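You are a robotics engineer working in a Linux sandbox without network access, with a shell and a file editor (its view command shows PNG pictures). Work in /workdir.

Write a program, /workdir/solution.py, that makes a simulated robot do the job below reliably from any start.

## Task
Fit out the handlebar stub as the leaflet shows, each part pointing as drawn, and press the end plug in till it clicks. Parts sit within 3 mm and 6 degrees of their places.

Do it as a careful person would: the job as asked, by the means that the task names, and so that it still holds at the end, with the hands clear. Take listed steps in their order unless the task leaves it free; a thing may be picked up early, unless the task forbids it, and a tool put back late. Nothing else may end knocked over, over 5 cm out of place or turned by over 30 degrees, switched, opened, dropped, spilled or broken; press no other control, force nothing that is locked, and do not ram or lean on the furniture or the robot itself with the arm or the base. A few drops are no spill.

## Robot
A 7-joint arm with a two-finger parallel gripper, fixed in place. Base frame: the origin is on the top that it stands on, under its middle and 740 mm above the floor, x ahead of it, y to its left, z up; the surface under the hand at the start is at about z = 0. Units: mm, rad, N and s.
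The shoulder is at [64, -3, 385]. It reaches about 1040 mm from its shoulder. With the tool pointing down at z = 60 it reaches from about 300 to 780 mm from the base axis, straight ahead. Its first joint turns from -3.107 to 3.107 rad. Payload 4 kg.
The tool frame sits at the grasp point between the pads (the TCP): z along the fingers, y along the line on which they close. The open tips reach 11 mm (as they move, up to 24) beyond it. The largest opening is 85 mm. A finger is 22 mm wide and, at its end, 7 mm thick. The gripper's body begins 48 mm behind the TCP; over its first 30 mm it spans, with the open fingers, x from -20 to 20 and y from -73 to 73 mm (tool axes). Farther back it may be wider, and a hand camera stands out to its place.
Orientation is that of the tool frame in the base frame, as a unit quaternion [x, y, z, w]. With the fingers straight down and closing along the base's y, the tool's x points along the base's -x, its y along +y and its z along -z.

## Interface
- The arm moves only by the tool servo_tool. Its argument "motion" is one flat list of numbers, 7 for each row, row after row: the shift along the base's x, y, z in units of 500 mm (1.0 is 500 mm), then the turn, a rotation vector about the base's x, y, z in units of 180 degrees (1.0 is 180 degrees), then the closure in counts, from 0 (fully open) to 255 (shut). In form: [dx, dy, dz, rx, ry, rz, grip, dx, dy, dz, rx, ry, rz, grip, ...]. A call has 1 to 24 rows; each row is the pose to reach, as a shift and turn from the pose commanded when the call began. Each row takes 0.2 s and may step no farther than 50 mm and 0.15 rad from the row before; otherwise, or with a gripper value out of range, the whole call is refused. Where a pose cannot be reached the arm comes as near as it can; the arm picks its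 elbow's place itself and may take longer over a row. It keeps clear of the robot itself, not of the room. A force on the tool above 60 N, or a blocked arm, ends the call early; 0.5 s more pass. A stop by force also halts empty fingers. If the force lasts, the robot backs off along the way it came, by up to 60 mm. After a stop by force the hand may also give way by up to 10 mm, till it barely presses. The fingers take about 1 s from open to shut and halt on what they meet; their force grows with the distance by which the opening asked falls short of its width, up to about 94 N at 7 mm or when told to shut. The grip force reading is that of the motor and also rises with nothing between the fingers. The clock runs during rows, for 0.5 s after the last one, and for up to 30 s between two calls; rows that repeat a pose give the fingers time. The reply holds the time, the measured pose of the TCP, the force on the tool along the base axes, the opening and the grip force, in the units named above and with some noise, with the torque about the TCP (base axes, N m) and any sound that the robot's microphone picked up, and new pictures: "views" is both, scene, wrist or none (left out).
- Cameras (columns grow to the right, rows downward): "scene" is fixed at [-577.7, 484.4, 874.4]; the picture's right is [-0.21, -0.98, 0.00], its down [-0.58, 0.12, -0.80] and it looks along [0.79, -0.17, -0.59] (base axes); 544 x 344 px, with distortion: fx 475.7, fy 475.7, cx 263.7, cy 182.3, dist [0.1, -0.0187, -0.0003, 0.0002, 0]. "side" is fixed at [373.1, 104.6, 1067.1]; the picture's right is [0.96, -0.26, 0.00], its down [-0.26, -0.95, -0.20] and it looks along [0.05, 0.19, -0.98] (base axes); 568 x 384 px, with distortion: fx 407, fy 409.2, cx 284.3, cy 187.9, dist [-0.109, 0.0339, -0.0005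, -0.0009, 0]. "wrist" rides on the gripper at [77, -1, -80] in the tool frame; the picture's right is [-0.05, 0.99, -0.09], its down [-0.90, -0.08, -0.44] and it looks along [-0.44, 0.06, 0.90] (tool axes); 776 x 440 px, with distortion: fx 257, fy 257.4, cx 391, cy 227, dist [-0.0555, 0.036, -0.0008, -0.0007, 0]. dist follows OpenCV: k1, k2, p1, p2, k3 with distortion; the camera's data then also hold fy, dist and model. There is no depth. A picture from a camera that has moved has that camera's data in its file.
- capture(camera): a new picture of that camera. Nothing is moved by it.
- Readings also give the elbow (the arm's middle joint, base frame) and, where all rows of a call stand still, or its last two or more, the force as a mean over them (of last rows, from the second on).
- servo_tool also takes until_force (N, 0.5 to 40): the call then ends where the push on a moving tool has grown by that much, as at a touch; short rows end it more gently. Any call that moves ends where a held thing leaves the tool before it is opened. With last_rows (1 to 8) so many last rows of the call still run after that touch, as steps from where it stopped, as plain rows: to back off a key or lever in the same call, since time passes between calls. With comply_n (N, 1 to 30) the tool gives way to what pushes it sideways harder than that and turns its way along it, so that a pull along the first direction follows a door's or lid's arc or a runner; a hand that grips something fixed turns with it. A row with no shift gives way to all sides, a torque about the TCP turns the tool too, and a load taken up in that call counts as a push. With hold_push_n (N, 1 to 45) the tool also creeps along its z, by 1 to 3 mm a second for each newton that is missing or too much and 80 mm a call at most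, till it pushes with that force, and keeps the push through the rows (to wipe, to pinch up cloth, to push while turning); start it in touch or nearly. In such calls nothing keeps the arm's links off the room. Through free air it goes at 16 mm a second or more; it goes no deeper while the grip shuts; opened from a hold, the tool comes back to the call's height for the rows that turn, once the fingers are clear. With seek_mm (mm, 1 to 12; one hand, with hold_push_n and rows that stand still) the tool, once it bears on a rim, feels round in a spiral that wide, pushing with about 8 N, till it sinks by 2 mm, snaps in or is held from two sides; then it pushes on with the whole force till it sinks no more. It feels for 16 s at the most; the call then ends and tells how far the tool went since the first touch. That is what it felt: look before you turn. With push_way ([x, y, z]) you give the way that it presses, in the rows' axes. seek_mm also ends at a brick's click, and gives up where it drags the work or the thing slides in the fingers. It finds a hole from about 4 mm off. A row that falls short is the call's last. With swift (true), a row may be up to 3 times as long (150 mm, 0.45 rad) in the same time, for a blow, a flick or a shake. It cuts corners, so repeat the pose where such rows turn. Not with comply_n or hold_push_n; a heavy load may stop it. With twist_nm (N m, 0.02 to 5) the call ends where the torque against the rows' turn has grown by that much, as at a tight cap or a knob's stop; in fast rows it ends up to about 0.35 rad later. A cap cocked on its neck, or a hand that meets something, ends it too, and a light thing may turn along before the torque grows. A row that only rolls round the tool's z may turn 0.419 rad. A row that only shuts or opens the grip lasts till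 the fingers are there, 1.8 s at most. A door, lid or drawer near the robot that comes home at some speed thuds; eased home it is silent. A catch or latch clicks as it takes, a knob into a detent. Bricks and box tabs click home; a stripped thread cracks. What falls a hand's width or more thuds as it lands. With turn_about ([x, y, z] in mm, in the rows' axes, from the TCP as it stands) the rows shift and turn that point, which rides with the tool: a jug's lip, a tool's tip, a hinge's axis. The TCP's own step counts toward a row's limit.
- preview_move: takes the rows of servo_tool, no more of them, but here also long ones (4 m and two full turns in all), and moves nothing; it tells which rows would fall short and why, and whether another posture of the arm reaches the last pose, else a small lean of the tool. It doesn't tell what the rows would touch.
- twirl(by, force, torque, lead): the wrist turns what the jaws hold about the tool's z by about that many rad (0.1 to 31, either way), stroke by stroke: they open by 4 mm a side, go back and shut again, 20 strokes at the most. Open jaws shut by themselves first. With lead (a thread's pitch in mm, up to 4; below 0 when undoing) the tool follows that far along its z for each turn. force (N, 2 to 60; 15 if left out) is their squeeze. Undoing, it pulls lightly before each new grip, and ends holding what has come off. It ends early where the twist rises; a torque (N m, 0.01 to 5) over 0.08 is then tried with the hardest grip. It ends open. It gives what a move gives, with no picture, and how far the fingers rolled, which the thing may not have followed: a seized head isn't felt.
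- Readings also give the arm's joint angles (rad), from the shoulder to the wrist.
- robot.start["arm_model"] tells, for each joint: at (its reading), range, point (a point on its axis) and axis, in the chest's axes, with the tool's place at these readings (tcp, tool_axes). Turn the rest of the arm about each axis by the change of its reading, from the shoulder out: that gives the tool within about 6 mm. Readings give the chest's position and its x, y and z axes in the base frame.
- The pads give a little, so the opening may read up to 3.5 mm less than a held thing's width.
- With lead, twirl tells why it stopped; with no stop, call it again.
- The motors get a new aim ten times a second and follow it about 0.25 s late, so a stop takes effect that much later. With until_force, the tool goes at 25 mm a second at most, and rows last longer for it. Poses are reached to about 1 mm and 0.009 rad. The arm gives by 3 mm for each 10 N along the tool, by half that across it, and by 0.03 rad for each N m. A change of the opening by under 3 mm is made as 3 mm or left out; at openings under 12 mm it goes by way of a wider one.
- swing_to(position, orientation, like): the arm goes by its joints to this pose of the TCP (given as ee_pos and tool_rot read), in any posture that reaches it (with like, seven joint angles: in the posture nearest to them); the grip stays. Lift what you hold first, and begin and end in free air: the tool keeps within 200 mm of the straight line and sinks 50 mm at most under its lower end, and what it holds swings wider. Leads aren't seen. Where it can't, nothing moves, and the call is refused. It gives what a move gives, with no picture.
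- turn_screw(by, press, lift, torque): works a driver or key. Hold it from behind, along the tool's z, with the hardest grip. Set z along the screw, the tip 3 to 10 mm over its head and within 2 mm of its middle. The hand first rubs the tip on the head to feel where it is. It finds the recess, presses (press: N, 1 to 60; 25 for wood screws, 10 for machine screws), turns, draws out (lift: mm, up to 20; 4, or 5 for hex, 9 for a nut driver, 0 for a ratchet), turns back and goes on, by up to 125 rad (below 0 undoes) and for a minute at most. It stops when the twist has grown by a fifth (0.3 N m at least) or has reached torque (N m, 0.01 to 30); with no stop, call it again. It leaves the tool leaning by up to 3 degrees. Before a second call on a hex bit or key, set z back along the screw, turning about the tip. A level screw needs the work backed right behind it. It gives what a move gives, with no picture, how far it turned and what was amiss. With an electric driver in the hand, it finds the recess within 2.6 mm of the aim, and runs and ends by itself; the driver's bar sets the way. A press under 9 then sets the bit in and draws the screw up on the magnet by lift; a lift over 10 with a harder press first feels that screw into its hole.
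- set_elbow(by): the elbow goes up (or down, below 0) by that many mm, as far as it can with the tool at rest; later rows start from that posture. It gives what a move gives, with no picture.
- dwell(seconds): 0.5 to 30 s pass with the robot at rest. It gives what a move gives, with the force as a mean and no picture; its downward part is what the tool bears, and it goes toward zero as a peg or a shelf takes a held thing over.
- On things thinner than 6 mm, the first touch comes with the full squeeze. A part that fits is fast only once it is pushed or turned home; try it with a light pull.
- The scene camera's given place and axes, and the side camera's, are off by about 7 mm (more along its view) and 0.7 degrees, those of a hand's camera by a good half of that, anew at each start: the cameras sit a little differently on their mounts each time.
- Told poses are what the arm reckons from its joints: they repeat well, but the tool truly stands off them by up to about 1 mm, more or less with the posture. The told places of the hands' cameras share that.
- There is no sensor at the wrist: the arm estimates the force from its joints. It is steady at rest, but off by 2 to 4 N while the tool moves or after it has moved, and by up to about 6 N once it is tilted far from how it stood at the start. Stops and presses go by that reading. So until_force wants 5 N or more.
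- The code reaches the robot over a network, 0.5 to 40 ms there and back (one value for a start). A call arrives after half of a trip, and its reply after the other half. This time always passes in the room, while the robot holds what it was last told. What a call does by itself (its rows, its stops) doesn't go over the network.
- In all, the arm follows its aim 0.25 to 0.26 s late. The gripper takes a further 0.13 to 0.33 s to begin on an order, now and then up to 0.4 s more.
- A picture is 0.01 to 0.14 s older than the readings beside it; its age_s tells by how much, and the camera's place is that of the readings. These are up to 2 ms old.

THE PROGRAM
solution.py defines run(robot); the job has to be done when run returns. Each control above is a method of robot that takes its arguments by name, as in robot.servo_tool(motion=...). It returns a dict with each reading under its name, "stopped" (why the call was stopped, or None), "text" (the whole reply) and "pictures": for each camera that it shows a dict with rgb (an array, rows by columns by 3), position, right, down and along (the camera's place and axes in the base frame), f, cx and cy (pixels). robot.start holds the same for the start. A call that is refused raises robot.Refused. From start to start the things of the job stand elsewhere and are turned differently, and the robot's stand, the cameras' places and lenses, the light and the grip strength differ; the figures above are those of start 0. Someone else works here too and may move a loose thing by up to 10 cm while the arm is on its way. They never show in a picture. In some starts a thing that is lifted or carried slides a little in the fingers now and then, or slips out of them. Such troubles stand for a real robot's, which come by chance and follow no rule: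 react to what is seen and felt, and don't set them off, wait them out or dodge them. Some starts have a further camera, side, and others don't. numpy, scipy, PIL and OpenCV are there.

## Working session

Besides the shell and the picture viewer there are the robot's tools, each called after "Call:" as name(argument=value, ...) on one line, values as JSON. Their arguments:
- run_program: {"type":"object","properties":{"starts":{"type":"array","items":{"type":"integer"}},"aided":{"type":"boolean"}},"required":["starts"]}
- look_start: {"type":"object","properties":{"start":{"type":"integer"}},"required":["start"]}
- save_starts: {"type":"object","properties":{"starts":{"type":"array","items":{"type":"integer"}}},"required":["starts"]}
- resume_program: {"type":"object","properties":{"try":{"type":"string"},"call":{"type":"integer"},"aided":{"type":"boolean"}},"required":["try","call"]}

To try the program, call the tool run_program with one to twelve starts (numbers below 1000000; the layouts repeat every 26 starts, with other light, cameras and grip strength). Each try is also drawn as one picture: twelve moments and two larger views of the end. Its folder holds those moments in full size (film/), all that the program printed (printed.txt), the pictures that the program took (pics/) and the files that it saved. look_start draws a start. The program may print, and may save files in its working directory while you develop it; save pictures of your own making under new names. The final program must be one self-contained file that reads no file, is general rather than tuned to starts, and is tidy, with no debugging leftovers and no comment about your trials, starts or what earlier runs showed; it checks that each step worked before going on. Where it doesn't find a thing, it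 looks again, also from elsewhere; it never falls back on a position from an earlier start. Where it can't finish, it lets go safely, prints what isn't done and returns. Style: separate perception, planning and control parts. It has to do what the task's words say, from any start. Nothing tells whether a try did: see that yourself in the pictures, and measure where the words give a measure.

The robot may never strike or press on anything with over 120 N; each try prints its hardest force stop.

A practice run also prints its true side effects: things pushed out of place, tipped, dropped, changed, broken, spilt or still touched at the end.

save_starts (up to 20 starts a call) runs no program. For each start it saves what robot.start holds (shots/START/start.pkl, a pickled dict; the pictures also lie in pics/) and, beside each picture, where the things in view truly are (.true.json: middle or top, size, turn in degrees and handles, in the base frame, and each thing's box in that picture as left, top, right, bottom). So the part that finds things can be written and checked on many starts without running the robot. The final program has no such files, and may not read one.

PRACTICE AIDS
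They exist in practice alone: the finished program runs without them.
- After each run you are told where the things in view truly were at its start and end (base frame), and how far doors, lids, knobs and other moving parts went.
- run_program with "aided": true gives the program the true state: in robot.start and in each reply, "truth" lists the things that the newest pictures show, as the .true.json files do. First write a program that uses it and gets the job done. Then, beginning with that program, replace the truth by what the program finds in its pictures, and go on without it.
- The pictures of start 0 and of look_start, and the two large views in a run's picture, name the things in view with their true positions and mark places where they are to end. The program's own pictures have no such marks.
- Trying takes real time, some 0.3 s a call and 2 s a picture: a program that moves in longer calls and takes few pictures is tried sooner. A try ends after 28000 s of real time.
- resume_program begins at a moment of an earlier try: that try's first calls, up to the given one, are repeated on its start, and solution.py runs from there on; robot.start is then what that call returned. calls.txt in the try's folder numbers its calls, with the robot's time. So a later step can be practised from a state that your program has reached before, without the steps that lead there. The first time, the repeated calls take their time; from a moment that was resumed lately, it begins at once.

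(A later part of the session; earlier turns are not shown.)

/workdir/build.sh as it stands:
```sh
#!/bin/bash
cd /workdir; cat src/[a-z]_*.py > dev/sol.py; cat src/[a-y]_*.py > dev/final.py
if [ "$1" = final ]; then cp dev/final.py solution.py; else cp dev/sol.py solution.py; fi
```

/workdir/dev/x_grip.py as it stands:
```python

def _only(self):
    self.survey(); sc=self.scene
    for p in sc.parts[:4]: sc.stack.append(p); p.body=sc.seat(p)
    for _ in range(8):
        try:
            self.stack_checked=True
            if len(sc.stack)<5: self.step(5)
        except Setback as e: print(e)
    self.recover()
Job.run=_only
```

```bash
cd /workdir && cat src/f_scene.py src/z_debug.py; cat dev/lg.sh; cat dev/t32.py
```

```text
# =============================================================================
# Perception: the scene
# =============================================================================

ALL_YAWS = np.arange(0, 360, 15) * DEG
ALL_DIRECTIONS = [np.sqrt(1 - z * z) * heading(2.4 * i) + z * Z
                  for i, z in enumerate(np.linspace(-0.97, 0.97, 36))]


def find_stub(views, near):
    """The stub as the hand's camera shows it round a place, or None."""
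    calibrate_on_fingers(views)
    found = []
    for foot in [near, *spot_stub_feet(views)[:4]]:
        if np.linalg.norm(foot - near) < 350 and any(v.shows(foot[None])[0] for v in views):
            search = Search(STUB, 1.0, views, Palette(views, foot))
            for guess in search.guesses([foot], 0, [np.eye(3)], ALL_YAWS)[:2]:
                stub = refine(guess, views, (10, 10, 5, 0, 0, 0.2), (5, 3, 2, 1.5))
                found.append((search.merit(stub), stub))
    merit, stub = max(found, key=lambda result: result[0], default=(0, None))
    return stub if merit > 0.25 else None


@dataclass(eq=False)
class Part:
    """One of the leaflet's parts. It has no body while its place isn't known. Tried
    are the grasps in which it has been let go in order to stand it up."""

    kind: Kind
    body: Body = None
    tried: tuple = ()

    @property
    def upright(self):
        return self.kind.stands(self.body.pose)


@dataclass(frozen=True)
class Play:
    """How far a part may be off along and round three axes, as a rule and after a jolt,
    and the blurs with which it is fitted as a rule."""

    usual: tuple
    jolt: tuple
    blurs: tuple = (3, 2, 1.2, 0.8)


STANDING = Play((1.5, 1.5, 0.3, 0, 0, 2 * DEG), (10, 10, 0, 0, 0, 0.2))
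LYING = Play((1.5, 1.5, 0.4, DEG, DEG, 2 * DEG), (10, 10, 0, 0, 0, 0.2))
IN_HAND = Play((0.1,) * 3 + (0.1 * DEG,) * 3, (7, 0, 7, 0.15, 0.15, 0.15), (1.2, 0.8))
ON_STUB = Play((0.2, 0.2, 0.15, 0.3 * DEG, 0.3 * DEG, 2 * DEG), (0, 0, 12, 0, 0, 0.25))


class Scene:
    """The stub, the parts and the room round them. The stack holds the fitted parts."""

    def __init__(self, stub, views):
        calibrate_on_fingers(views)
        self.palette = Palette(views, stub.pose.p)
        search = Search(STUB, 1.0, views[::2], self.palette)
        guesses = search.guesses([stub.middle], 0, [np.eye(3)], ALL_YAWS)
        self.stub, = calibrate((guesses or [stub])[:1], views, (5, 3, 2, 1.5, 1))
        self.relief = Relief(self.stub.pose.p)
        self.parts, self.stack = [Part(kind) for kind in LEAFLET_ORDER], []
        self.lost_at, self.clutter = [], np.zeros_like(self.relief.nearby)
        self.find_missing(views)
        found = [p for p in self.loose if p.body.axis[2] > 0.999]
        self.stub, *bodies = calibrate([self.stub] + [p.body for p in found], views, (1.5, 1, 0.7))
        for part, body in zip(found, bodies):
            part.body = body

    @property
    def level(self):
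        return self.stub.pose.p[2]

    @property
    def tube_top(self):
        return self.stub.point(TUBE_TOP * Z)

    @property
    def missing(self):
        return [part for part in self.parts if part.body is None]

    @property
    def loose(self):
        return [part for part in self.parts if part.body and part not in self.stack]

    @property
    def due(self):
        """The parts that may go on next."""
        return [part for part in self.parts
                if part not in self.stack and part.kind is LEAFLET_ORDER[len(self.stack)]]

    def bodies(self, but=None):
        return [self.stub] + [p.body for p in self.parts if p.body and p is not but]

    def seat(self, part):
        """The part's body as the leaflet draws it."""
        step = (self.stack.index(part) if part in self.stack
                else LEAFLET_ORDER.index(part.kind, len(self.stack)))
        below = sum(kind.height for kind in LEAFLET_ORDER[:step])
        height = TUBE_TOP if part.kind is PLUG else COLLAR_TOP + below
        return Body(part.kind.shape, Pose(self.stub.pose.R, self.stub.point(height * Z)),
                    self.stub.scale)

    def off_tube(self, body):
        """How far the tube's end is from the line of a part's bore."""
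        return np.hypot(*body.pose.local(self.tube_top)[:2])

    def on_tube(self, body):
        return self.off_tube(body) < 6 and body.corners[:, 2].min() < self.tube_top[2] - 3.5

    def yaw_on_stub(self, body):
        return bearing(body.pose.R[:, 0] @ self.stub.pose.R)

    def sits_well(self, part):
        """Whether a fitted part points as drawn and is down. A plug is down at its click."""
        down = part.kind is PLUG or part.body.pose.p[2] < self.seat(part).pose.p[2] + 4
        return down and (part.kind.round or abs(self.yaw_on_stub(part.body)) < part.kind.slack * DEG)

    def search_for(self, part, views, alone=True):
        return Search(part.kind.shape, self.stub.scale, views, self.palette, self.bodies(part), alone)

    def sight(self, part, body, views):
        """How many times over the views show a body of the part."""
        return sum(view.shows(body.skin, self.bodies(part)).mean() for view in views)

    def locate(self, part, views):
        """The part's body on the top, or None. It is looked for upright, then fallen, then
        leaning on something; the less likely a pose is, the more merit it has to show."""
        search, allowed = self.search_for(part, views), self.relief.top & ~self.clutter
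        seeds, best, score = search.seeds(self.relief.places + 8 * Z, allowed, 6), None, 0
        for ups, count, leeway, doubt, enough in (
                ([Z], 4, (5, 5, 0, 0, 0, 0.2), 0, 1),
                (part.kind.fallen, 8, (5, 5, 0.3, 0.05, 0.05, 0.2), 0.05, 0.42),
                (ALL_DIRECTIONS, 16, (5, 5, 2, 0.2, 0.2, 0.2), 0.09, 0.33)):
            rests = [turn_onto(unit(up), Z) for up in ups]
            for guess in search.guesses(seeds[:1 + 24 // len(ups)], self.level, rests, ALL_YAWS, 3)[:count]:
                body = refine(guess, views, leeway, (4, 2.5, 1.5, 1), search.known)
                merit = search.merit(body) - doubt
                if merit > score and allowed[self.relief.index(body.middle)] and self.sight(part, body, views) > 1.4:
                    best, score = body, merit
            if score > enough:
                return best
        return None

    def locate_on_stub(self, part, views):
        """The body of the part that went on last, or None. It may be at any height and
        turn, or hang cocked on the tube's end."""
        search, seat = self.search_for(part, views, alone=False), self.seat(part)
        turns = [seat.pose.R @ turn(Z * yaw) for yaw in ([0] if part.kind.round else ALL_YAWS)]
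        level = [Pose(rotation, seat.pose.p + rise * Z) for rotation in turns
                 for rise in np.arange(0, self.tube_top[2] - seat.pose.p[2] + 1, 8)]
        cocked = [Pose(turn(heading(side) * tilt * DEG) @ rotation, self.tube_top - 4 * Z)
                  for rotation in turns for side in ALL_YAWS[::2] for tilt in (12, 28)]
        bodies = []
        for poses, leeway in ((level, (0.2, 0.2, 1, 0.005, 0.005, 0.2)), (cocked, (1, 1, 1, 0.1, 0.1, 0.2))):
            bodies += [refine(guess, views, leeway, (4, 2.5, 1.5, 1), search.known, guess.pose)
                       for guess in sorted(map(seat.at, poses), key=search.colour_share)[-4:]]
        return search.best(bodies, 0.33)

    def find_missing(self, views):
        """Looks for the parts that are missing, and for those that seem to have moved."""
        for view in views:
            self.relief.carve(view, self.palette)
        moved = [part for part in self.loose if self.sight(part, part.body, views) > 1.5
                 and support(part.body, views, self.bodies(part)) < 0.35]
        plainest_last = BAR_END, RING, GRIP, SHIFTER, BELL, PLUG, LEVER
        for part in sorted(self.missing + moved, key=lambda p: plainest_last.index(p.kind)):
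            part.body = self.locate(part, views) or part.body
        if not self.missing:
            self.clutter = np.isfinite(self.relief.heights(self.bodies()))

    def forget(self, part):
        self.lost_at.append(np.append(part.body.middle[:2], self.level))
        part.body = None

    def watch(self, view):
        """Forgets the loose parts in whose place the view shows the bare top."""
        for part in self.loose:
            inside, others = part.body.point(part.kind.shape.filling[::7]), self.bodies(part)
            seen = view.shows(inside, others)
            bare = sample(self.palette.read(view)[1], view.project(inside[seen]))
            if seen.mean() > 0.5 and bare.mean() > 0.6 and support(part.body, [view], others) < 0.3:
                self.forget(part)

    def follow(self, part, views, play, frame=None, earlier=()):
        """Fits a part anew, also to the earlier views unless it has had a jolt since.
        Tells whether the views bear it out, as far as they show it."""
        others = self.bodies(part)
        frame = frame or Pose(p=part.body.pose.p if part in self.stack else part.body.middle)
        if self.sight(part, part.body, views) < 0.25:
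            return True
        body = refine(part.body, [*earlier, *views], play.usual, play.blurs, others, frame)
        nudges = [0 * np.array(play.jolt)] + [sign * n for n in np.diag(play.jolt) if n.any() for sign in (-1, 1)]
        starts = [frame @ Pose(turn(n[3:]), n[:3]) @ frame.inverse() @ part.body.pose for n in nudges]
        bodies = [body] + [refine(body.at(start), views, np.maximum(np.divide(play.jolt, 4.5), play.usual),
                                  (8, 5, 3, 2, 1.2, 0.8), others, frame) for start in starts]
        supports = [support(b, views, others) - 0.15 * (b is not body) for b in bodies]
        if max(supports) < 0.27:
            return False
        body = bodies[np.argmax(supports)]
        unspun = Pose(turn_onto(part.body.axis, body.axis) @ part.body.pose.R, body.pose.p)
        part.body = body.at(unspun) if part.kind.round else body
        return True

    def check_stack(self, views):
        """Fits the parts on the stub anew. Forgets the last one if it isn't there."""
        last = self.stack[-1]
        for part in self.stack[:-1]:
            if not part.kind.round:
                self.follow(part, views, ON_STUB)
        self.follow(last, views, ON_STUB)
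        body = (self.search_for(last, views, alone=False).best([last.body], 0.25)
                or self.locate_on_stub(last, views))
        if body:
            last.body = body
        else:
            self.forget(self.stack.pop())

    def tube_offset(self, view):
        """How far the tube's end seems to stand off its place from the arm's posture."""
        end = replace(self.stub, shape=TUBE_END)
        seen = refine(end, [view], (0.3, 0.3, 0.12, 0, 0, 0), (2.5, 1.5, 1), self.bodies()[1:])
        return seen.pose.p - end.pose.p


# ---- dev only ----
import pickle as _pk, time as _tm, traceback as _tb
_LOG=[]; _REC=[]
_LIVE=[]
def _log(*a):
    _LOG.append(' '.join(str(x) for x in a))
    if _LIVE: _LIVE[0].write(_LOG[-1]+'\n'); _LIVE[0].flush()
def _r(x,n=1): return np.round(np.asarray(x,float),n).tolist()
class _Proxy:
    def __init__(s,robot):
        s._r=robot; s.Refused=robot.Refused; s.start=robot.start; _REC.append(('start',{},s._strip(robot.start))); s.n=0
    def _strip(s,r):
        r=dict(r); r['pictures']={k:dict(p,rgb=cv2.imencode('.png',np.ascontiguousarray(p['rgb']),[cv2.IMWRITE_PNG_COMPRESSION,1])[1]) for k,p in r.get('pictures',{}).items()}; return r
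    def __getattr__(s,name):
        def f(**k):
            try: r=getattr(s._r,name)(**k)
            except s.Refused as e: _REC.append((name,k,str(e))); _log('      REFUSED',name,e); raise
            s.n+=1
            _REC.append((name,k,s._strip(r)))
            o={a:b for a,b in k.items() if a not in('motion','views','position','orientation','like','push_way')}
            m=k.get('motion'); st=r['stopped']
            _log(f"      #{s.n} {r['time_s']:.0f}s {name[:5]}",(f"{len(m)//7}r {_r(np.array(m[-7:-4])*500)}" if m else ''),*o.values(),'->',_r(r['ee_pos']),'F',_r(r['wrist_force'],0),'w',r['grip_width'],r['grip_force'],'PIC' if r.get('pictures') else '',r.get('heard',''),('touch' if 'as much as was asked' in st else st) if st else '','SHORT' if 'reach' in r['text'] else '',r.get('the tool went since the first touch',''))
            return r
        return f
def _wrap(cls,name,before=None,after=None):
    g=getattr(cls,name)
    def f(self,*a,**k):
        c=before(self,*a,**k) if before else None
        t=_tm.process_time(); r=g(self,*a,**k)
        if after: after(self,r,c,_tm.process_time()-t,*a,**k)
        return r
    setattr(cls,name,f)
def _b(b): return None if b is None else f"{_r(b.pose.p)} yaw {bearing(b.pose.R[:,0])/DEG:.1f} up {_r(b.pose.R[2],2)}"
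def _acc(a):
    g=a.grasp; f=g.family; R=a.poses[0].R
    d=((f[0].centre,)+f[1:]) if f and isinstance(f[0],Pinch) else f"{_r(g.tool((0,0,14)),0)} w{g.width:.0f} lean {np.arccos(min(1,-R[2,2]))/DEG*np.sign(-R[2,0]):.0f}"
    return f"[{d} open {a.opening:.0f} n{len(a.poses)} c{a.cost:.2f} at {_r(a.body.pose.p,0)} tilt {np.arccos(np.clip(a.body.axis[2],-1,1))/DEG:.0f}]"
def _err(part,b):
    T=[t for t in next((r[2]['truth'] for r in _REC[::-1] if not isinstance(r[2],str) and r[2].get('truth')),[]) if t['name'].endswith(part.kind.name)]
    if not T or b is None: return ''
    c=(b.corners.min(0)+b.corners.max(0))/2; t=min(T,key=lambda t:np.linalg.norm(t['centre']-c))
    return f" | err {_r(c-t['centre'])} yaw {0 if part.kind.round else wrap(bearing(b.pose.R[:,0])-t['yaw']*DEG)/DEG:.1f} tilt {np.arccos(np.clip(b.axis[2],-1,1))/DEG:.0f}/{t.get('tilt')}"
def _sh(self,r,b0,t,part,views,play,frame=None,**k):
    known=self.bodies(part); b=part.body; d,s=b0.pose.gap(b.pose); R=frame.R if frame else np.eye(3)
    _log('    follow',{STANDING:'top',LYING:'lying',IN_HAND:'hand',ON_STUB:'stub'}[play],part.kind.name,'' if r else 'LOST','d',_r(d@R),'rot',_r(s@R/DEG),f'sup {support(b0,views,known):.2f}>{support(b,views,known):.2f}',
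         f"off {b.pose.p[2]-self.seat(part).pose.p[2]:.1f} {self.yaw_on_stub(b)/DEG:.1f} merit {self.search_for(part,views,False).merit(b):.2f}" if play is ON_STUB else '',_err(part,b))
def _mv(s,r,c,t,p): _log('PLAN',*((r.part.kind.name,{'MOUNT':'stub','STRAIGHTEN':'stub'}.get(r.purpose.name,r.purpose.name),_acc(r.picking),_acc(r.placing)) if r else ['NONE']),f'{t:.1f}s')
_wrap(Scene,'follow',lambda s,p,*a,**k:p.body,_sh)
_wrap(Scene,'tube_offset',None,lambda s,r,c,t,*a:_log('    tube',_r(r,2)))
_wrap(Scene,'forget',lambda s,p:_log('    forget',p.kind.name))
_wrap(Scene,'locate',None,lambda s,r,c,t,p,v,*a:_log('    locate',p.kind.name,_b(r),r and round(s.search_for(p,v).merit(r),2),f'{t:.1f}s',_err(p,r)))
_wrap(Scene,'locate_on_stub',None,lambda s,r,c,t,p,v,*a:_log('    locate on stub',p.kind.name,_b(r),f'{t:.1f}s',_err(p,r)))
_wrap(Scene,'__init__',None,lambda s,r,c,t,st,v:_log('scene',_b(s.stub),round(s.stub.scale,3),'top',_r(s.tube_top[2]),'mount',_r(v[0].mount.error[:3]),f'{t:.0f}s'))
_wrap(Planner,'next_move',None,_mv)
_wrap(Planner,'straightening',lambda s,p:_log('STRAIGHTEN',p.kind.name),_mv)
_wrap(Job,'line_up',None,lambda s,r,c,t,*a:_log('    rim',_r(r),'end',_r(s.way.poses[0].p)))
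_wrap(Job,'set_down',lambda s,w:_log('    set_down',w and _acc(w)))
_print=print
def print(*a): _log('!!',*a)
_run=run
def run(robot):
    import resource
    _LIVE.append(open('log.txt','w'))
    try: _run(_Proxy(robot))
    except Exception: print(_tb.format_exc()[-900:])
    finally: _log('MB',resource.getrusage(0).ru_maxrss//1000,'cpu',round(_tm.process_time())); _pk.dump(_REC,open('rec.pkl','wb'))
#!/bin/bash
# lg.sh start : compact log of the newest run on that start
d=$(ls -d /workdir/runs/*_start$1 2>/dev/null | tail -1); [ -d /workdir/runs/$1 ] && d=/workdir/runs/$1
sed 's/  */ /g; s/\.0\([],]\)/\1/g; s/, /,/g' $d/log.txt
import glob,re,os,sys
for d in sorted(sum([glob.glob('runs/'+a+'*') for a in sys.argv[1:]],[])):
    if not os.path.exists(d+'/log.txt'): continue
    L=open(d+'/log.txt').read().split('\n'); sc=[re.search(r'\] (\d\.\d+) top',l) for l in L if l.startswith('scene')]
    if not sc or not sc[0]: continue
    s=float(sc[0][1]); on=False; out=[]; w=''
    for l in L:
        if l.startswith('PLAN'):
            on='rubber grip' in l; cur=[l.split()[3]]
            if on: out.append(cur)
        elif on:
            m=re.search(r' w (\S+) (\S+)',l)
            if m: w=f"{31*s-float(m[1]):.1f}/{float(m[2]):.1f}"
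            m=re.search(r'follow hand rubber grip (LOST)? d \[(\S+), (\S+), (\S+)\]',l)
            if m: cur.append((w+':' if w not in ''.join(cur[-3:]) else '')+(m[1] or f"{float(m[4]):.0f}"))
            if 'thud' in l: cur.append('thud')
            if 'THREADED' in l: cur.append('OK')
            if 'CRADLE' in l: cur.append('ask'+l.split()[2])
            if 'left the tool' in l: cur.append('LEFT')
            if 'go onto' in l: cur.append('NOGO')
    if out: print(d[5:],s,'\n    '+'\n    '.join(' '.join(c[:14]) for c in out[:7] if len(c)>1))
```

```bash
cd /workdir && cat src/b_models.py; ./build.sh; cat dev/x_grip.py >> solution.py
```

```text
# =============================================================================
# Models of the parts, the stub and the hand
# =============================================================================

BORE = 11.45
TUBE_RADIUS = 11.1
TUBE_TOP = 206.5
COLLAR_TOP = 22.0

# Logarithms of red over green and blue over green against white paper, and of the
# brightness against the top: the usual values, then their spreads.
COLOURS = {
    "teal": ((-0.15, 0.0, -0.3), (0.07, 0.08, 0.35)),
    "steel": ((0.02, 0.0, 0.0), (0.07, 0.1, 0.6)),
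    "grey": ((-0.01, 0.02, -0.27), (0.05, 0.08, 0.3)),
    "white": ((-0.01, -0.01, 0.35), (0.05, 0.07, 0.25)),
    "black": ((0.06, -0.04, -1.3), (0.12, 0.18, 0.45)),
    "yellow": ((0.13, -0.85, 0.12), (0.1, 0.3, 0.3)),
    "brass": ((0.26, -0.75, -0.3), (0.13, 0.3, 0.45)),
    "orange": ((0.52, -0.6, -0.1), (0.18, 0.35, 0.4)),
    "blue": ((-0.25, 0.68, -0.2), (0.25, 0.26, 0.5)),
}


def sleeve(colour, radius, height):
    """A bored round body, as its chamfered edges show it."""
    return Rod(colour, (0, 0, 0.4), (0, 0, height - 0.4), radius, BORE)


def mark(height, *corners):
    return [(x, y, height) for x, y in corners]


STUB = Shape(
    Box("teal", (-44.8, 44.8), (-34.8, 34.8), (0.3, 7.5)),
    Rod("teal", (0, 0, 7.5), (0, 0, COLLAR_TOP - 0.5), 17),
    Rod("steel", (0, 0, COLLAR_TOP), (0, 0, 186), TUBE_RADIUS, rims=(0,)),
    Rod("steel", (0, 0, 185), (0, 0, TUBE_TOP), TUBE_RADIUS, 8.9, rims=(1,)),
    marks=[mark(8, (21.6, -5.1), (31, -5.1), (31, -12.3), (44.5, 0), (31, 12.3),
                (31, 5.1), (21.6, 5.1))])
TUBE_END = Shape(Rod("steel", (0, 0, 170), (0, 0, TUBE_TOP), TUBE_RADIUS, 8.9, rims=(1,)))


@dataclass(frozen=True)
class Pinch:
    """A place for the pads on an upright part. Their lowest corner goes a depth below
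    the centre. Yaws are the sides on which the hand's camera may be, and lean is the
    best lean toward that side (degrees). Spots tell where on the pads the centre may
    lie, from -1 at one edge to 1 at the other."""

    centre: tuple
    width: float
    depth: float
    yaws: tuple = tuple(range(0, 360, 15))
    lean: float = 0
    cost: float = 0.0
    spots: tuple = (0,)


def awkward_pinch(width, height):
    """On the bored body from any side, if only with the edges of the pads."""
    return Pinch((0, 0, height / 2), width, height / 2 - 1.5, tuple(range(0, 360, 10)),
                 cost=2.5, spots=(0, -0.8, 0.8))


@dataclass(frozen=True, eq=False)
class Kind:
    """A kind of part. Its frame has z along the bore and, once it is fitted as the
    leaflet draws it, x along the arrow on the stub's foot. A round one is the same at
    any turn about z, a reversible one when turned over about x. Fallen lists the
    directions that may point up when it lies on another face. Spans are the centres,
    directions and widths of the pinches that then suit it best. Slack is the angle
    (degrees) by which it may seem to point wrong before it is set straight. Slides are
    the heights over its seat at which it may be let go, with their costs."""

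    name: str
    height: float
    shape: Shape
    pinches: tuple
    fallen: tuple
    spans: tuple = ()
    round: bool = False
    reversible: bool = False
    soft: bool = False
    slack: float = 3.5
    slides: tuple = ((0, 0), (5, 0.6), (12, 1.2), (25, 2))

    def tilt(self, up):
        """How far from upright it is with this direction up."""
        return np.arccos(np.clip(abs(up[2]) if self.reversible else up[2], -1, 1))

    def stands(self, pose):
        return self.tilt(pose.R[2]) < 4 * DEG

    def reversal(self, scale):
        return Pose(turn(X * np.pi), self.height * scale * Z)


BLADE = [(50.1, 0, 14.5), (45.2, 0, 35.4), (46.1, 0, 60.1), (53.1, 0, 90.6), (60.1, 0, 102.6)]

SHIFTER = Kind(
    "gear shifter", 14,
    Shape(sleeve("grey", 15.6, 14),
          Box("grey", (-48.6, -14.6), (-15.1, 15.1), (0.8, 13.5)),
          Box("yellow", (-71.4, -48.6), (-11.7, -5.2), (2.9, 13.1)),
          marks=[mark(14, (-44.4, -6.1), (-22, -6.1), (-22, 6.1), (-44.4, 6.1))]),
    pinches=(Pinch((-34, 0, 7), 31, 5.5, (180,)), Pinch((-30, 0, 7), 31, 5.5, (0,)),
             Pinch((0, 0, 7), 31.2, 5.5, (-20, 0, 20), cost=0.5), awkward_pinch(31.2, 14),
             Pinch((-42, 0, 7), 31, 5.5, (180,), cost=0.8, spots=(0, -0.6, 0.6)),
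             Pinch((-16.5, 0, 7), 64.4, 5.5, (90, 270), cost=1.5, spots=(-0.7, 0.7))),
    fallen=(-Z, Y, -Y))
LEVER = Kind(
    "brake lever", 16,
    Shape(sleeve("steel", 15.7, 16),
          Box("steel", (-22.7, -15), (-5.6, 5.6), (2.4, 13.4)),
          Box("steel", (15, 58), (-6.4, 6.4), (0.8, 15.2)),
          *[Rod("black", a, b, 5, rims=()) for a, b in zip(BLADE[:3], BLADE[1:4])],
          Rod("black", BLADE[3], BLADE[4], 5, rims=(1,))),
    pinches=(Pinch((53, 0, 90), 10, 12, (180,), lean=-10),
             Pinch((53, 0, 90), 10, 12, (0,), cost=0.8), awkward_pinch(31.4, 16)),
    fallen=((-0.16, 1, 0), (-0.16, -1, 0), (-1, 0, 0.07)))
BELL = Kind(
    "bell", 12,
    Shape(sleeve("black", 15, 12),
          Box("black", (-5.8, 5.8), (-22.1, -14), (0.6, 4)),
          Box("black", (-5.8, 5.8), (-22.1, -19), (4, 25.4)),
          Rod("brass", (0, -22.1, 21.4), (0, -27.8, 21.4), 17.6, rims=(0,)),
          Dome("brass", (0, -27.3, 21.4), (0, -40.8, 21.4), 17.6)),
    pinches=(Pinch((0, 0, 6), 30, 4.5, tuple(range(45, 136, 15))),
             Pinch((0, -25, 21.4), 35.2, 10, (90, 270), cost=0.8), awkward_pinch(30, 12)),
    fallen=(Y, (0, 0.41, 0.91), (0, -0.59, -0.81), (1, -0.1, 0.1), (-1, -0.1, 0.1)),
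    spans=(((0, -12.9, 15.5), Y, 56),))
RING = Kind(
    "lock ring", 10, Shape(sleeve("orange", 16, 10)),
    pinches=(Pinch((0, 0, 5), 32, 3.5),), fallen=(X,), round=True, reversible=True,
    slides=((0, 0), (15, 0.4), (30, 0.75), (45, 1.1)))
GRIP = Kind(
    "rubber grip", 96, Shape(sleeve("black", 15.5, 96)),
    pinches=(Pinch((0, 0, 82), 31, 13),), fallen=(X,), round=True, reversible=True, soft=True,
    slides=((0, 0), (5, 0.1), (15, 0.4), (30, 1)))
BAR_END = Kind(
    "bar end", 24,
    Shape(sleeve("blue", 16.5, 24),
          Box("blue", (-23, -15.5), (-5.7, 5.7), (6.2, 17.8)),
          Rod("blue", (13, 0, 12), (114.1, 0, 12), 11.1, rims=(1,))),
    pinches=(Pinch((0, 0, 12), 33, 9, (160, 180, 200)),
             Pinch((0, 0, 12), 33, 9, (-20, 0, 20), cost=0.3),
             Pinch((40, 0, 12), 22.2, 9, (0, 180), cost=0.6), awkward_pinch(33, 24)),
    fallen=((-0.05, 1, 0),), spans=(((0, 13.5, 12), Z, 24), ((0, -13.5, 12), Z, 24)),
    reversible=True, slack=2.5)
PLUG = Kind(
    "end plug", 9,
    Shape(Rod("white", (0, 0, 0.3), (0, 0, 7.8), 14),
          Rod("white", (0, 0, -14), (0, 0, 0.3), 8.3, rims=(0,))),
    pinches=(Pinch((0, 0, 4), 28, 5),), fallen=(-Z, (0.93, 0, 0.37), X), round=True,
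    slides=((4, 0),))

LEAFLET_ORDER = (SHIFTER, LEVER, BELL, RING, GRIP, RING, BAR_END, PLUG)

MAST = np.array([-70, 115])
ROBOT_STAND = Body(Shape(Box("black", (-130, 135), (-145, 230), (0, 115)),
                         Rod("black", (*MAST, 100), (*MAST, 700), 90),
                         Rod("white", (60, 0, 100), (60, 0, 440), 75)), Pose())

OPENINGS, COUNTS = (0, 13.1, 31.9, 52.1, 69.5, 85.2), (255, 215, 160, 100, 50, 0)
PAD_WIDTH, PAD_LENGTH = 22, 37.5
PAD_MIDDLE = Pose(p=14 * Z)
OPEN_PAD_EDGES = np.vstack([
    line_samples(*np.multiply(line, (1, side, 1)), pitch) for side in (-1, 1) for *line, pitch in [
        ((-11, 42.6, -22), (-11, 42.6, 6), 1), ((-6, 42.6, 11), (6, 42.6, 11), 1),
        ((9.6, 44, 9.6), (9.6, 48.5, 9.6), 0.3), ((11, 44, -26.5), (11, 49, -26.5), 0.5),
        ((9, 42.6, -26.5), (-9, 42.6, -26.5), 2)]])


def finger_reach(opening):
    """How far the finger tips stand beyond the TCP: they swing on links."""
    return 24 - 57.15 + np.sqrt(57.15 ** 2 - (opening / 2 - 6.2) ** 2)


def link(a, b, width, thickness):
    """A bar of a finger's linkage between two (y, z) places of the tool frame."""
    a, b = np.array([0, *a]), np.array([0, *b])
    slant = turn(X * np.arctan2(a[1] - b[1], b[2] - a[2]))
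    return Box("black", (-width / 2, width / 2), (-thickness / 2, thickness / 2),
               (-4, np.linalg.norm(b - a) + 4), Pose(slant, a))


def finger_solids(opening):
    tip, y = finger_reach(opening), opening / 2
    knee = np.interp(opening, (13, 85), (56, 63)), np.interp(opening, (13, 85), (-63, -84))
    solids = []
    for side in (-1, 1):
        solids += [
            Box("black", (-11, 11), (side * y, side * (y + 7)), (tip - PAD_LENGTH, tip)),
            Box("black", (-7.5, 7.5), (side * (y + 6), side * (y + 13)), (tip - 42, tip - 4.5)),
            link((side * (y + 7.5), tip - 45), (side * (y + 24), tip - 48), 27, 13),
            link((side * (y + 7), tip - 45), (side * 12.7, -76), 37, 12),
            link((side * (y + 25), tip - 48), (side * knee[0], knee[1]), 39, 12),
            link((side * 30, -84), (side * knee[0], knee[1]), 20, 20)]
    return solids


PALM = (Box("black", (-16, 16), (-24, 24), (-70, -48)),
        Box("black", (-18, 18), (-42, 42), (-100, -66)),
        Rod("black", (0, 0, -97), (0, 0, -250), 39))


def hand_in_sight(tool, opening):
    """What the hand's camera sees of the hand."""
    return Body(Shape(*finger_solids(opening), *PALM), tool)


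class Hand:
    """The gripper with its camera, whose pose is given, in the tool frame."""

    def __init__(self, camera):
        self.wrist = Shape(*PALM,
                           Rod("white", (0, 0, -245), (0, 0, -350), 52),
                           Box("black", (-55, -33), (-18, 18), (-116, -79)),
                           Box("white", (30, 77), (-47, 47), (-162, -136)),
                           Box("black", (-13, 13), (-13, 13), (-27, -1), camera),
                           Rod("black", (35, 0, -117), camera((0, 0, -18)), 7))

    @lru_cache(64)
    def pieces(self, opening):
        """Pads, links and wrist, each with the distance that it keeps from things."""
        fingers = finger_solids(opening)
        pads = fingers[0], fingers[len(fingers) // 2]
        return ((Shape(*pads), 1), (Shape(*[s for s in fingers if s not in pads]), 3),
                (self.wrist, 6))
```

Call:
run_program(starts=[10,8,19,13], aided=true)

```text
start 10: the program ran to its end; ended at 406 s after 176 calls; force stops 0; side effects: none; picture: runs/037_start10/film.png
truly, at the start (base frame, mm): gear shifter middle [393.0, 158.0, 3.0], turned 2.0 degrees; brake lever middle [206.0, 405.0, 48.0], turned 97.0 degrees; brass bell middle [670.0, 459.0, 15.0], turned -60.0 degrees; lock ring middle [376.0, 457.0, 1.0], turned -9.0 degrees; rubber grip middle [318.0, 259.0, 44.0], turned -92.0 degrees; lock ring middle [491.0, 414.0, 1.0], turned -39.0 degrees; blue bar end middle [704.0, 301.0, 7.0], turned -62.0 degrees; end plug middle [331.0, 184.0, 7.0], turned 73.0 degrees
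truly, at the end (base frame, mm): gear shifter middle [393.0, 158.0, 3.0], turned 2.0 degrees; brake lever middle [206.0, 405.0, 48.0], turned 97.0 degrees; brass bell middle [670.0, 459.0, 15.0], turned -60.0 degrees; lock ring middle [376.0, 457.0, 1.0], turned -9.0 degrees; rubber grip middle [404.0, 302.0, 76.0], turned -6.0 degrees; lock ring middle [404.0, 302.0, 23.0], turned 104.0 degrees; blue bar end middle [704.0, 301.0, 7.0], turned -62.0 degrees; end plug middle [331.0, 184.0, 7.0], turned 73.0 degrees; brass thumb nut middle [116.0, 271.0, 101.0], turned 4.0 degrees; clamping flange middle [116.0, 271.0, 89.0], turned 4.0 degrees; felt wheel middle [116.0, 271.0, 76.0], turned 4.0 degrees; handlebar leaflet middle [496.0, 610.0, 127.0], turned 3.0 degrees; worn wheel middle [116.0, 271.0, 59.0], turned 4.0 degrees; arbor shaft middle [116.0, 271.0, 56.0], turned 4.0 degrees

start 8: the program ran to its end; ended at 2402 s after 811 calls; force stops 0; side effects: none; picture: runs/037_start8/film.png
truly, at the start (base frame, mm): gear shifter middle [571.0, 126.0, 6.0], turned -112.0 degrees; brake lever middle [515.0, 429.0, 53.0], turned 165.0 degrees; brass bell middle [673.0, 349.0, 19.0], turned -68.0 degrees; lock ring middle [409.0, 79.0, 4.0], turned 85.0 degrees; rubber grip middle [394.0, 207.0, 48.0], turned -64.0 degrees; lock ring middle [598.0, 257.0, 4.0], turned 67.0 degrees; blue bar end middle [344.0, 353.0, 11.0], turned -85.0 degrees; end plug middle [697.0, 160.0, 11.0], turned 95.0 degrees; brass thumb nut middle [178.0, 266.0, 102.0], turned -1.0 degrees; clamping flange middle [178.0, 266.0, 90.0], turned -1.0 degrees; felt wheel middle [178.0, 266.0, 78.0], turned -1.0 degrees; worn wheel middle [178.0, 266.0, 61.0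], turned -1.0 degrees; handlebar leaflet middle [641.0, 576.0, 132.0], turned -3.0 degrees
truly, at the end (base frame, mm): gear shifter middle [571.0, 126.0, 6.0], turned -112.0 degrees; brake lever middle [515.0, 429.0, 53.0], turned 165.0 degrees; brass bell middle [673.0, 349.0, 19.0], turned -68.0 degrees; lock ring middle [409.0, 79.0, 4.0], turned 85.0 degrees; rubber grip middle [468.0, 271.0, 70.0], turned -164.0 degrees; lock ring middle [598.0, 257.0, 4.0], turned 67.0 degrees; blue bar end middle [344.0, 353.0, 11.0], turned -85.0 degrees; end plug middle [697.0, 160.0, 11.0], turned 95.0 degrees

start 19: the program ran to its end; ended at 147 s after 68 calls; force stops 0; side effects: none; picture: runs/037_start19/film.png
truly, at the start (base frame, mm): gear shifter middle [438.0, 400.0, 2.0], turned 114.0 degrees; brake lever middle [481.0, 175.0, 50.0], turned 28.0 degrees; brass bell middle [684.0, 324.0, 16.0], turned 137.0 degrees; lock ring middle [555.0, 349.0, 0.0], turned 23.0 degrees; rubber grip middle [593.0, 193.0, 45.0], turned 165.0 degrees; lock ring middle [521.0, 108.0, 0.0], turned -130.0 degrees; blue bar end middle [327.0, 268.0, 7.0], turned -134.0 degrees; end plug middle [660.0, 201.0, 7.0], turned -128.0 degrees; brass thumb nut middle [196.0, 236.0, 106.0], turned 3.0 degrees; clamping flange middle [196.0, 236.0, 93.0], turned 3.0 degrees; felt wheel middle [196.0, 236.0, 79.0], turned 3.0 degrees; worn wheel middle [196.0, 236.0, 61.0], turned 3.0 degrees; handlebar leaflet middle [564.0, 570.0, 121.0], turned 2.0 degrees; arbor shaft middle [196.0, 236.0, 58.0], turned 3.0 degrees
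truly, at the end (base frame, mm): gear shifter middle [438.0, 400.0, 2.0], turned 114.0 degrees; brake lever middle [481.0, 175.0, 50.0], turned 28.0 degrees; brass bell middle [684.0, 324.0, 16.0], turned 137.0 degrees; lock ring middle [555.0, 349.0, 0.0], turned 23.0 degrees; rubber grip middle [485.0, 262.0, 69.0], turned -161.0 degrees; lock ring middle [521.0, 108.0, 0.0], turned -130.0 degrees; blue bar end middle [327.0, 268.0, 7.0], turned -134.0 degrees; end plug middle [660.0, 201.0, 7.0], turned -128.0 degrees; brass thumb nut middle [196.0, 236.0, 106.0], turned 3.0 degrees; clamping flange middle [196.0, 236.0, 93.0], turned 3.0 degrees; felt wheel middle [196.0, 236.0, 79.0], turned 3.0 degrees; worn wheel middle [196.0, 236.0, 61.0], turned 3.0 degrees; handlebar leaflet middle [564.0, 570.0, 121.0], turned 2.0 degrees

start 13: the program ran to its end; ended at 138 s after 65 calls; force stops 0; side effects: none; picture: runs/037_start13/film.png
truly, at the start (base frame, mm): gear shifter middle [132.0, 612.0, 4.0], turned 49.0 degrees; brake lever middle [229.0, 676.0, 49.0], turned -97.0 degrees; brass bell middle [394.0, 768.0, 16.0], turned -150.0 degrees; lock ring middle [295.0, 631.0, 2.0], turned -68.0 degrees; rubber grip middle [32.0, 465.0, 45.0], turned 85.0 degrees; lock ring middle [469.0, 638.0, 2.0], turned -146.0 degrees; blue bar end middle [262.0, 419.0, 8.0], turned -42.0 degrees; end plug middle [219.0, 385.0, 8.0], turned 141.0 degrees; brass thumb nut middle [1.0, 348.0, 105.0], turned 44.0 degrees; clamping flange middle [1.0, 348.0, 92.0], turned 44.0 degrees; felt wheel middle [1.0, 348.0, 79.0], turned 44.0 degrees; worn wheel middle [1.0, 348.0, 61.0], turned 44.0 degrees; arbor shaft middle [1.0, 348.0, 58.0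], turned 44.0 degrees
truly, at the end (base frame, mm): gear shifter middle [132.0, 612.0, 4.0], turned 49.0 degrees; brake lever middle [229.0, 676.0, 49.0], turned -97.0 degrees; brass bell middle [394.0, 768.0, 16.0], turned -150.0 degrees; lock ring middle [295.0, 631.0, 2.0], turned -68.0 degrees; rubber grip middle [202.0, 558.0, 67.0], turned 142.0 degrees; lock ring middle [469.0, 638.0, 2.0], turned -146.0 degrees; blue bar end middle [262.0, 419.0, 8.0], turned -42.0 degrees; end plug middle [219.0, 385.0, 8.0], turned 141.0 degrees; brass thumb nut middle [1.0, 348.0, 105.0], turned 44.0 degrees; clamping flange middle [1.0, 348.0, 92.0], turned 44.0 degrees; felt wheel middle [1.0, 348.0, 79.0], turned 44.0 degrees; worn wheel middle [1.0, 348.0, 61.0], turned 44.0 degrees; arbor shaft middle [1.0, 348.0, 58.0], turned 44.0 degrees; handlebar leaflet middle [79.0, 869.0, 129.0], turned 44.0 degrees
```

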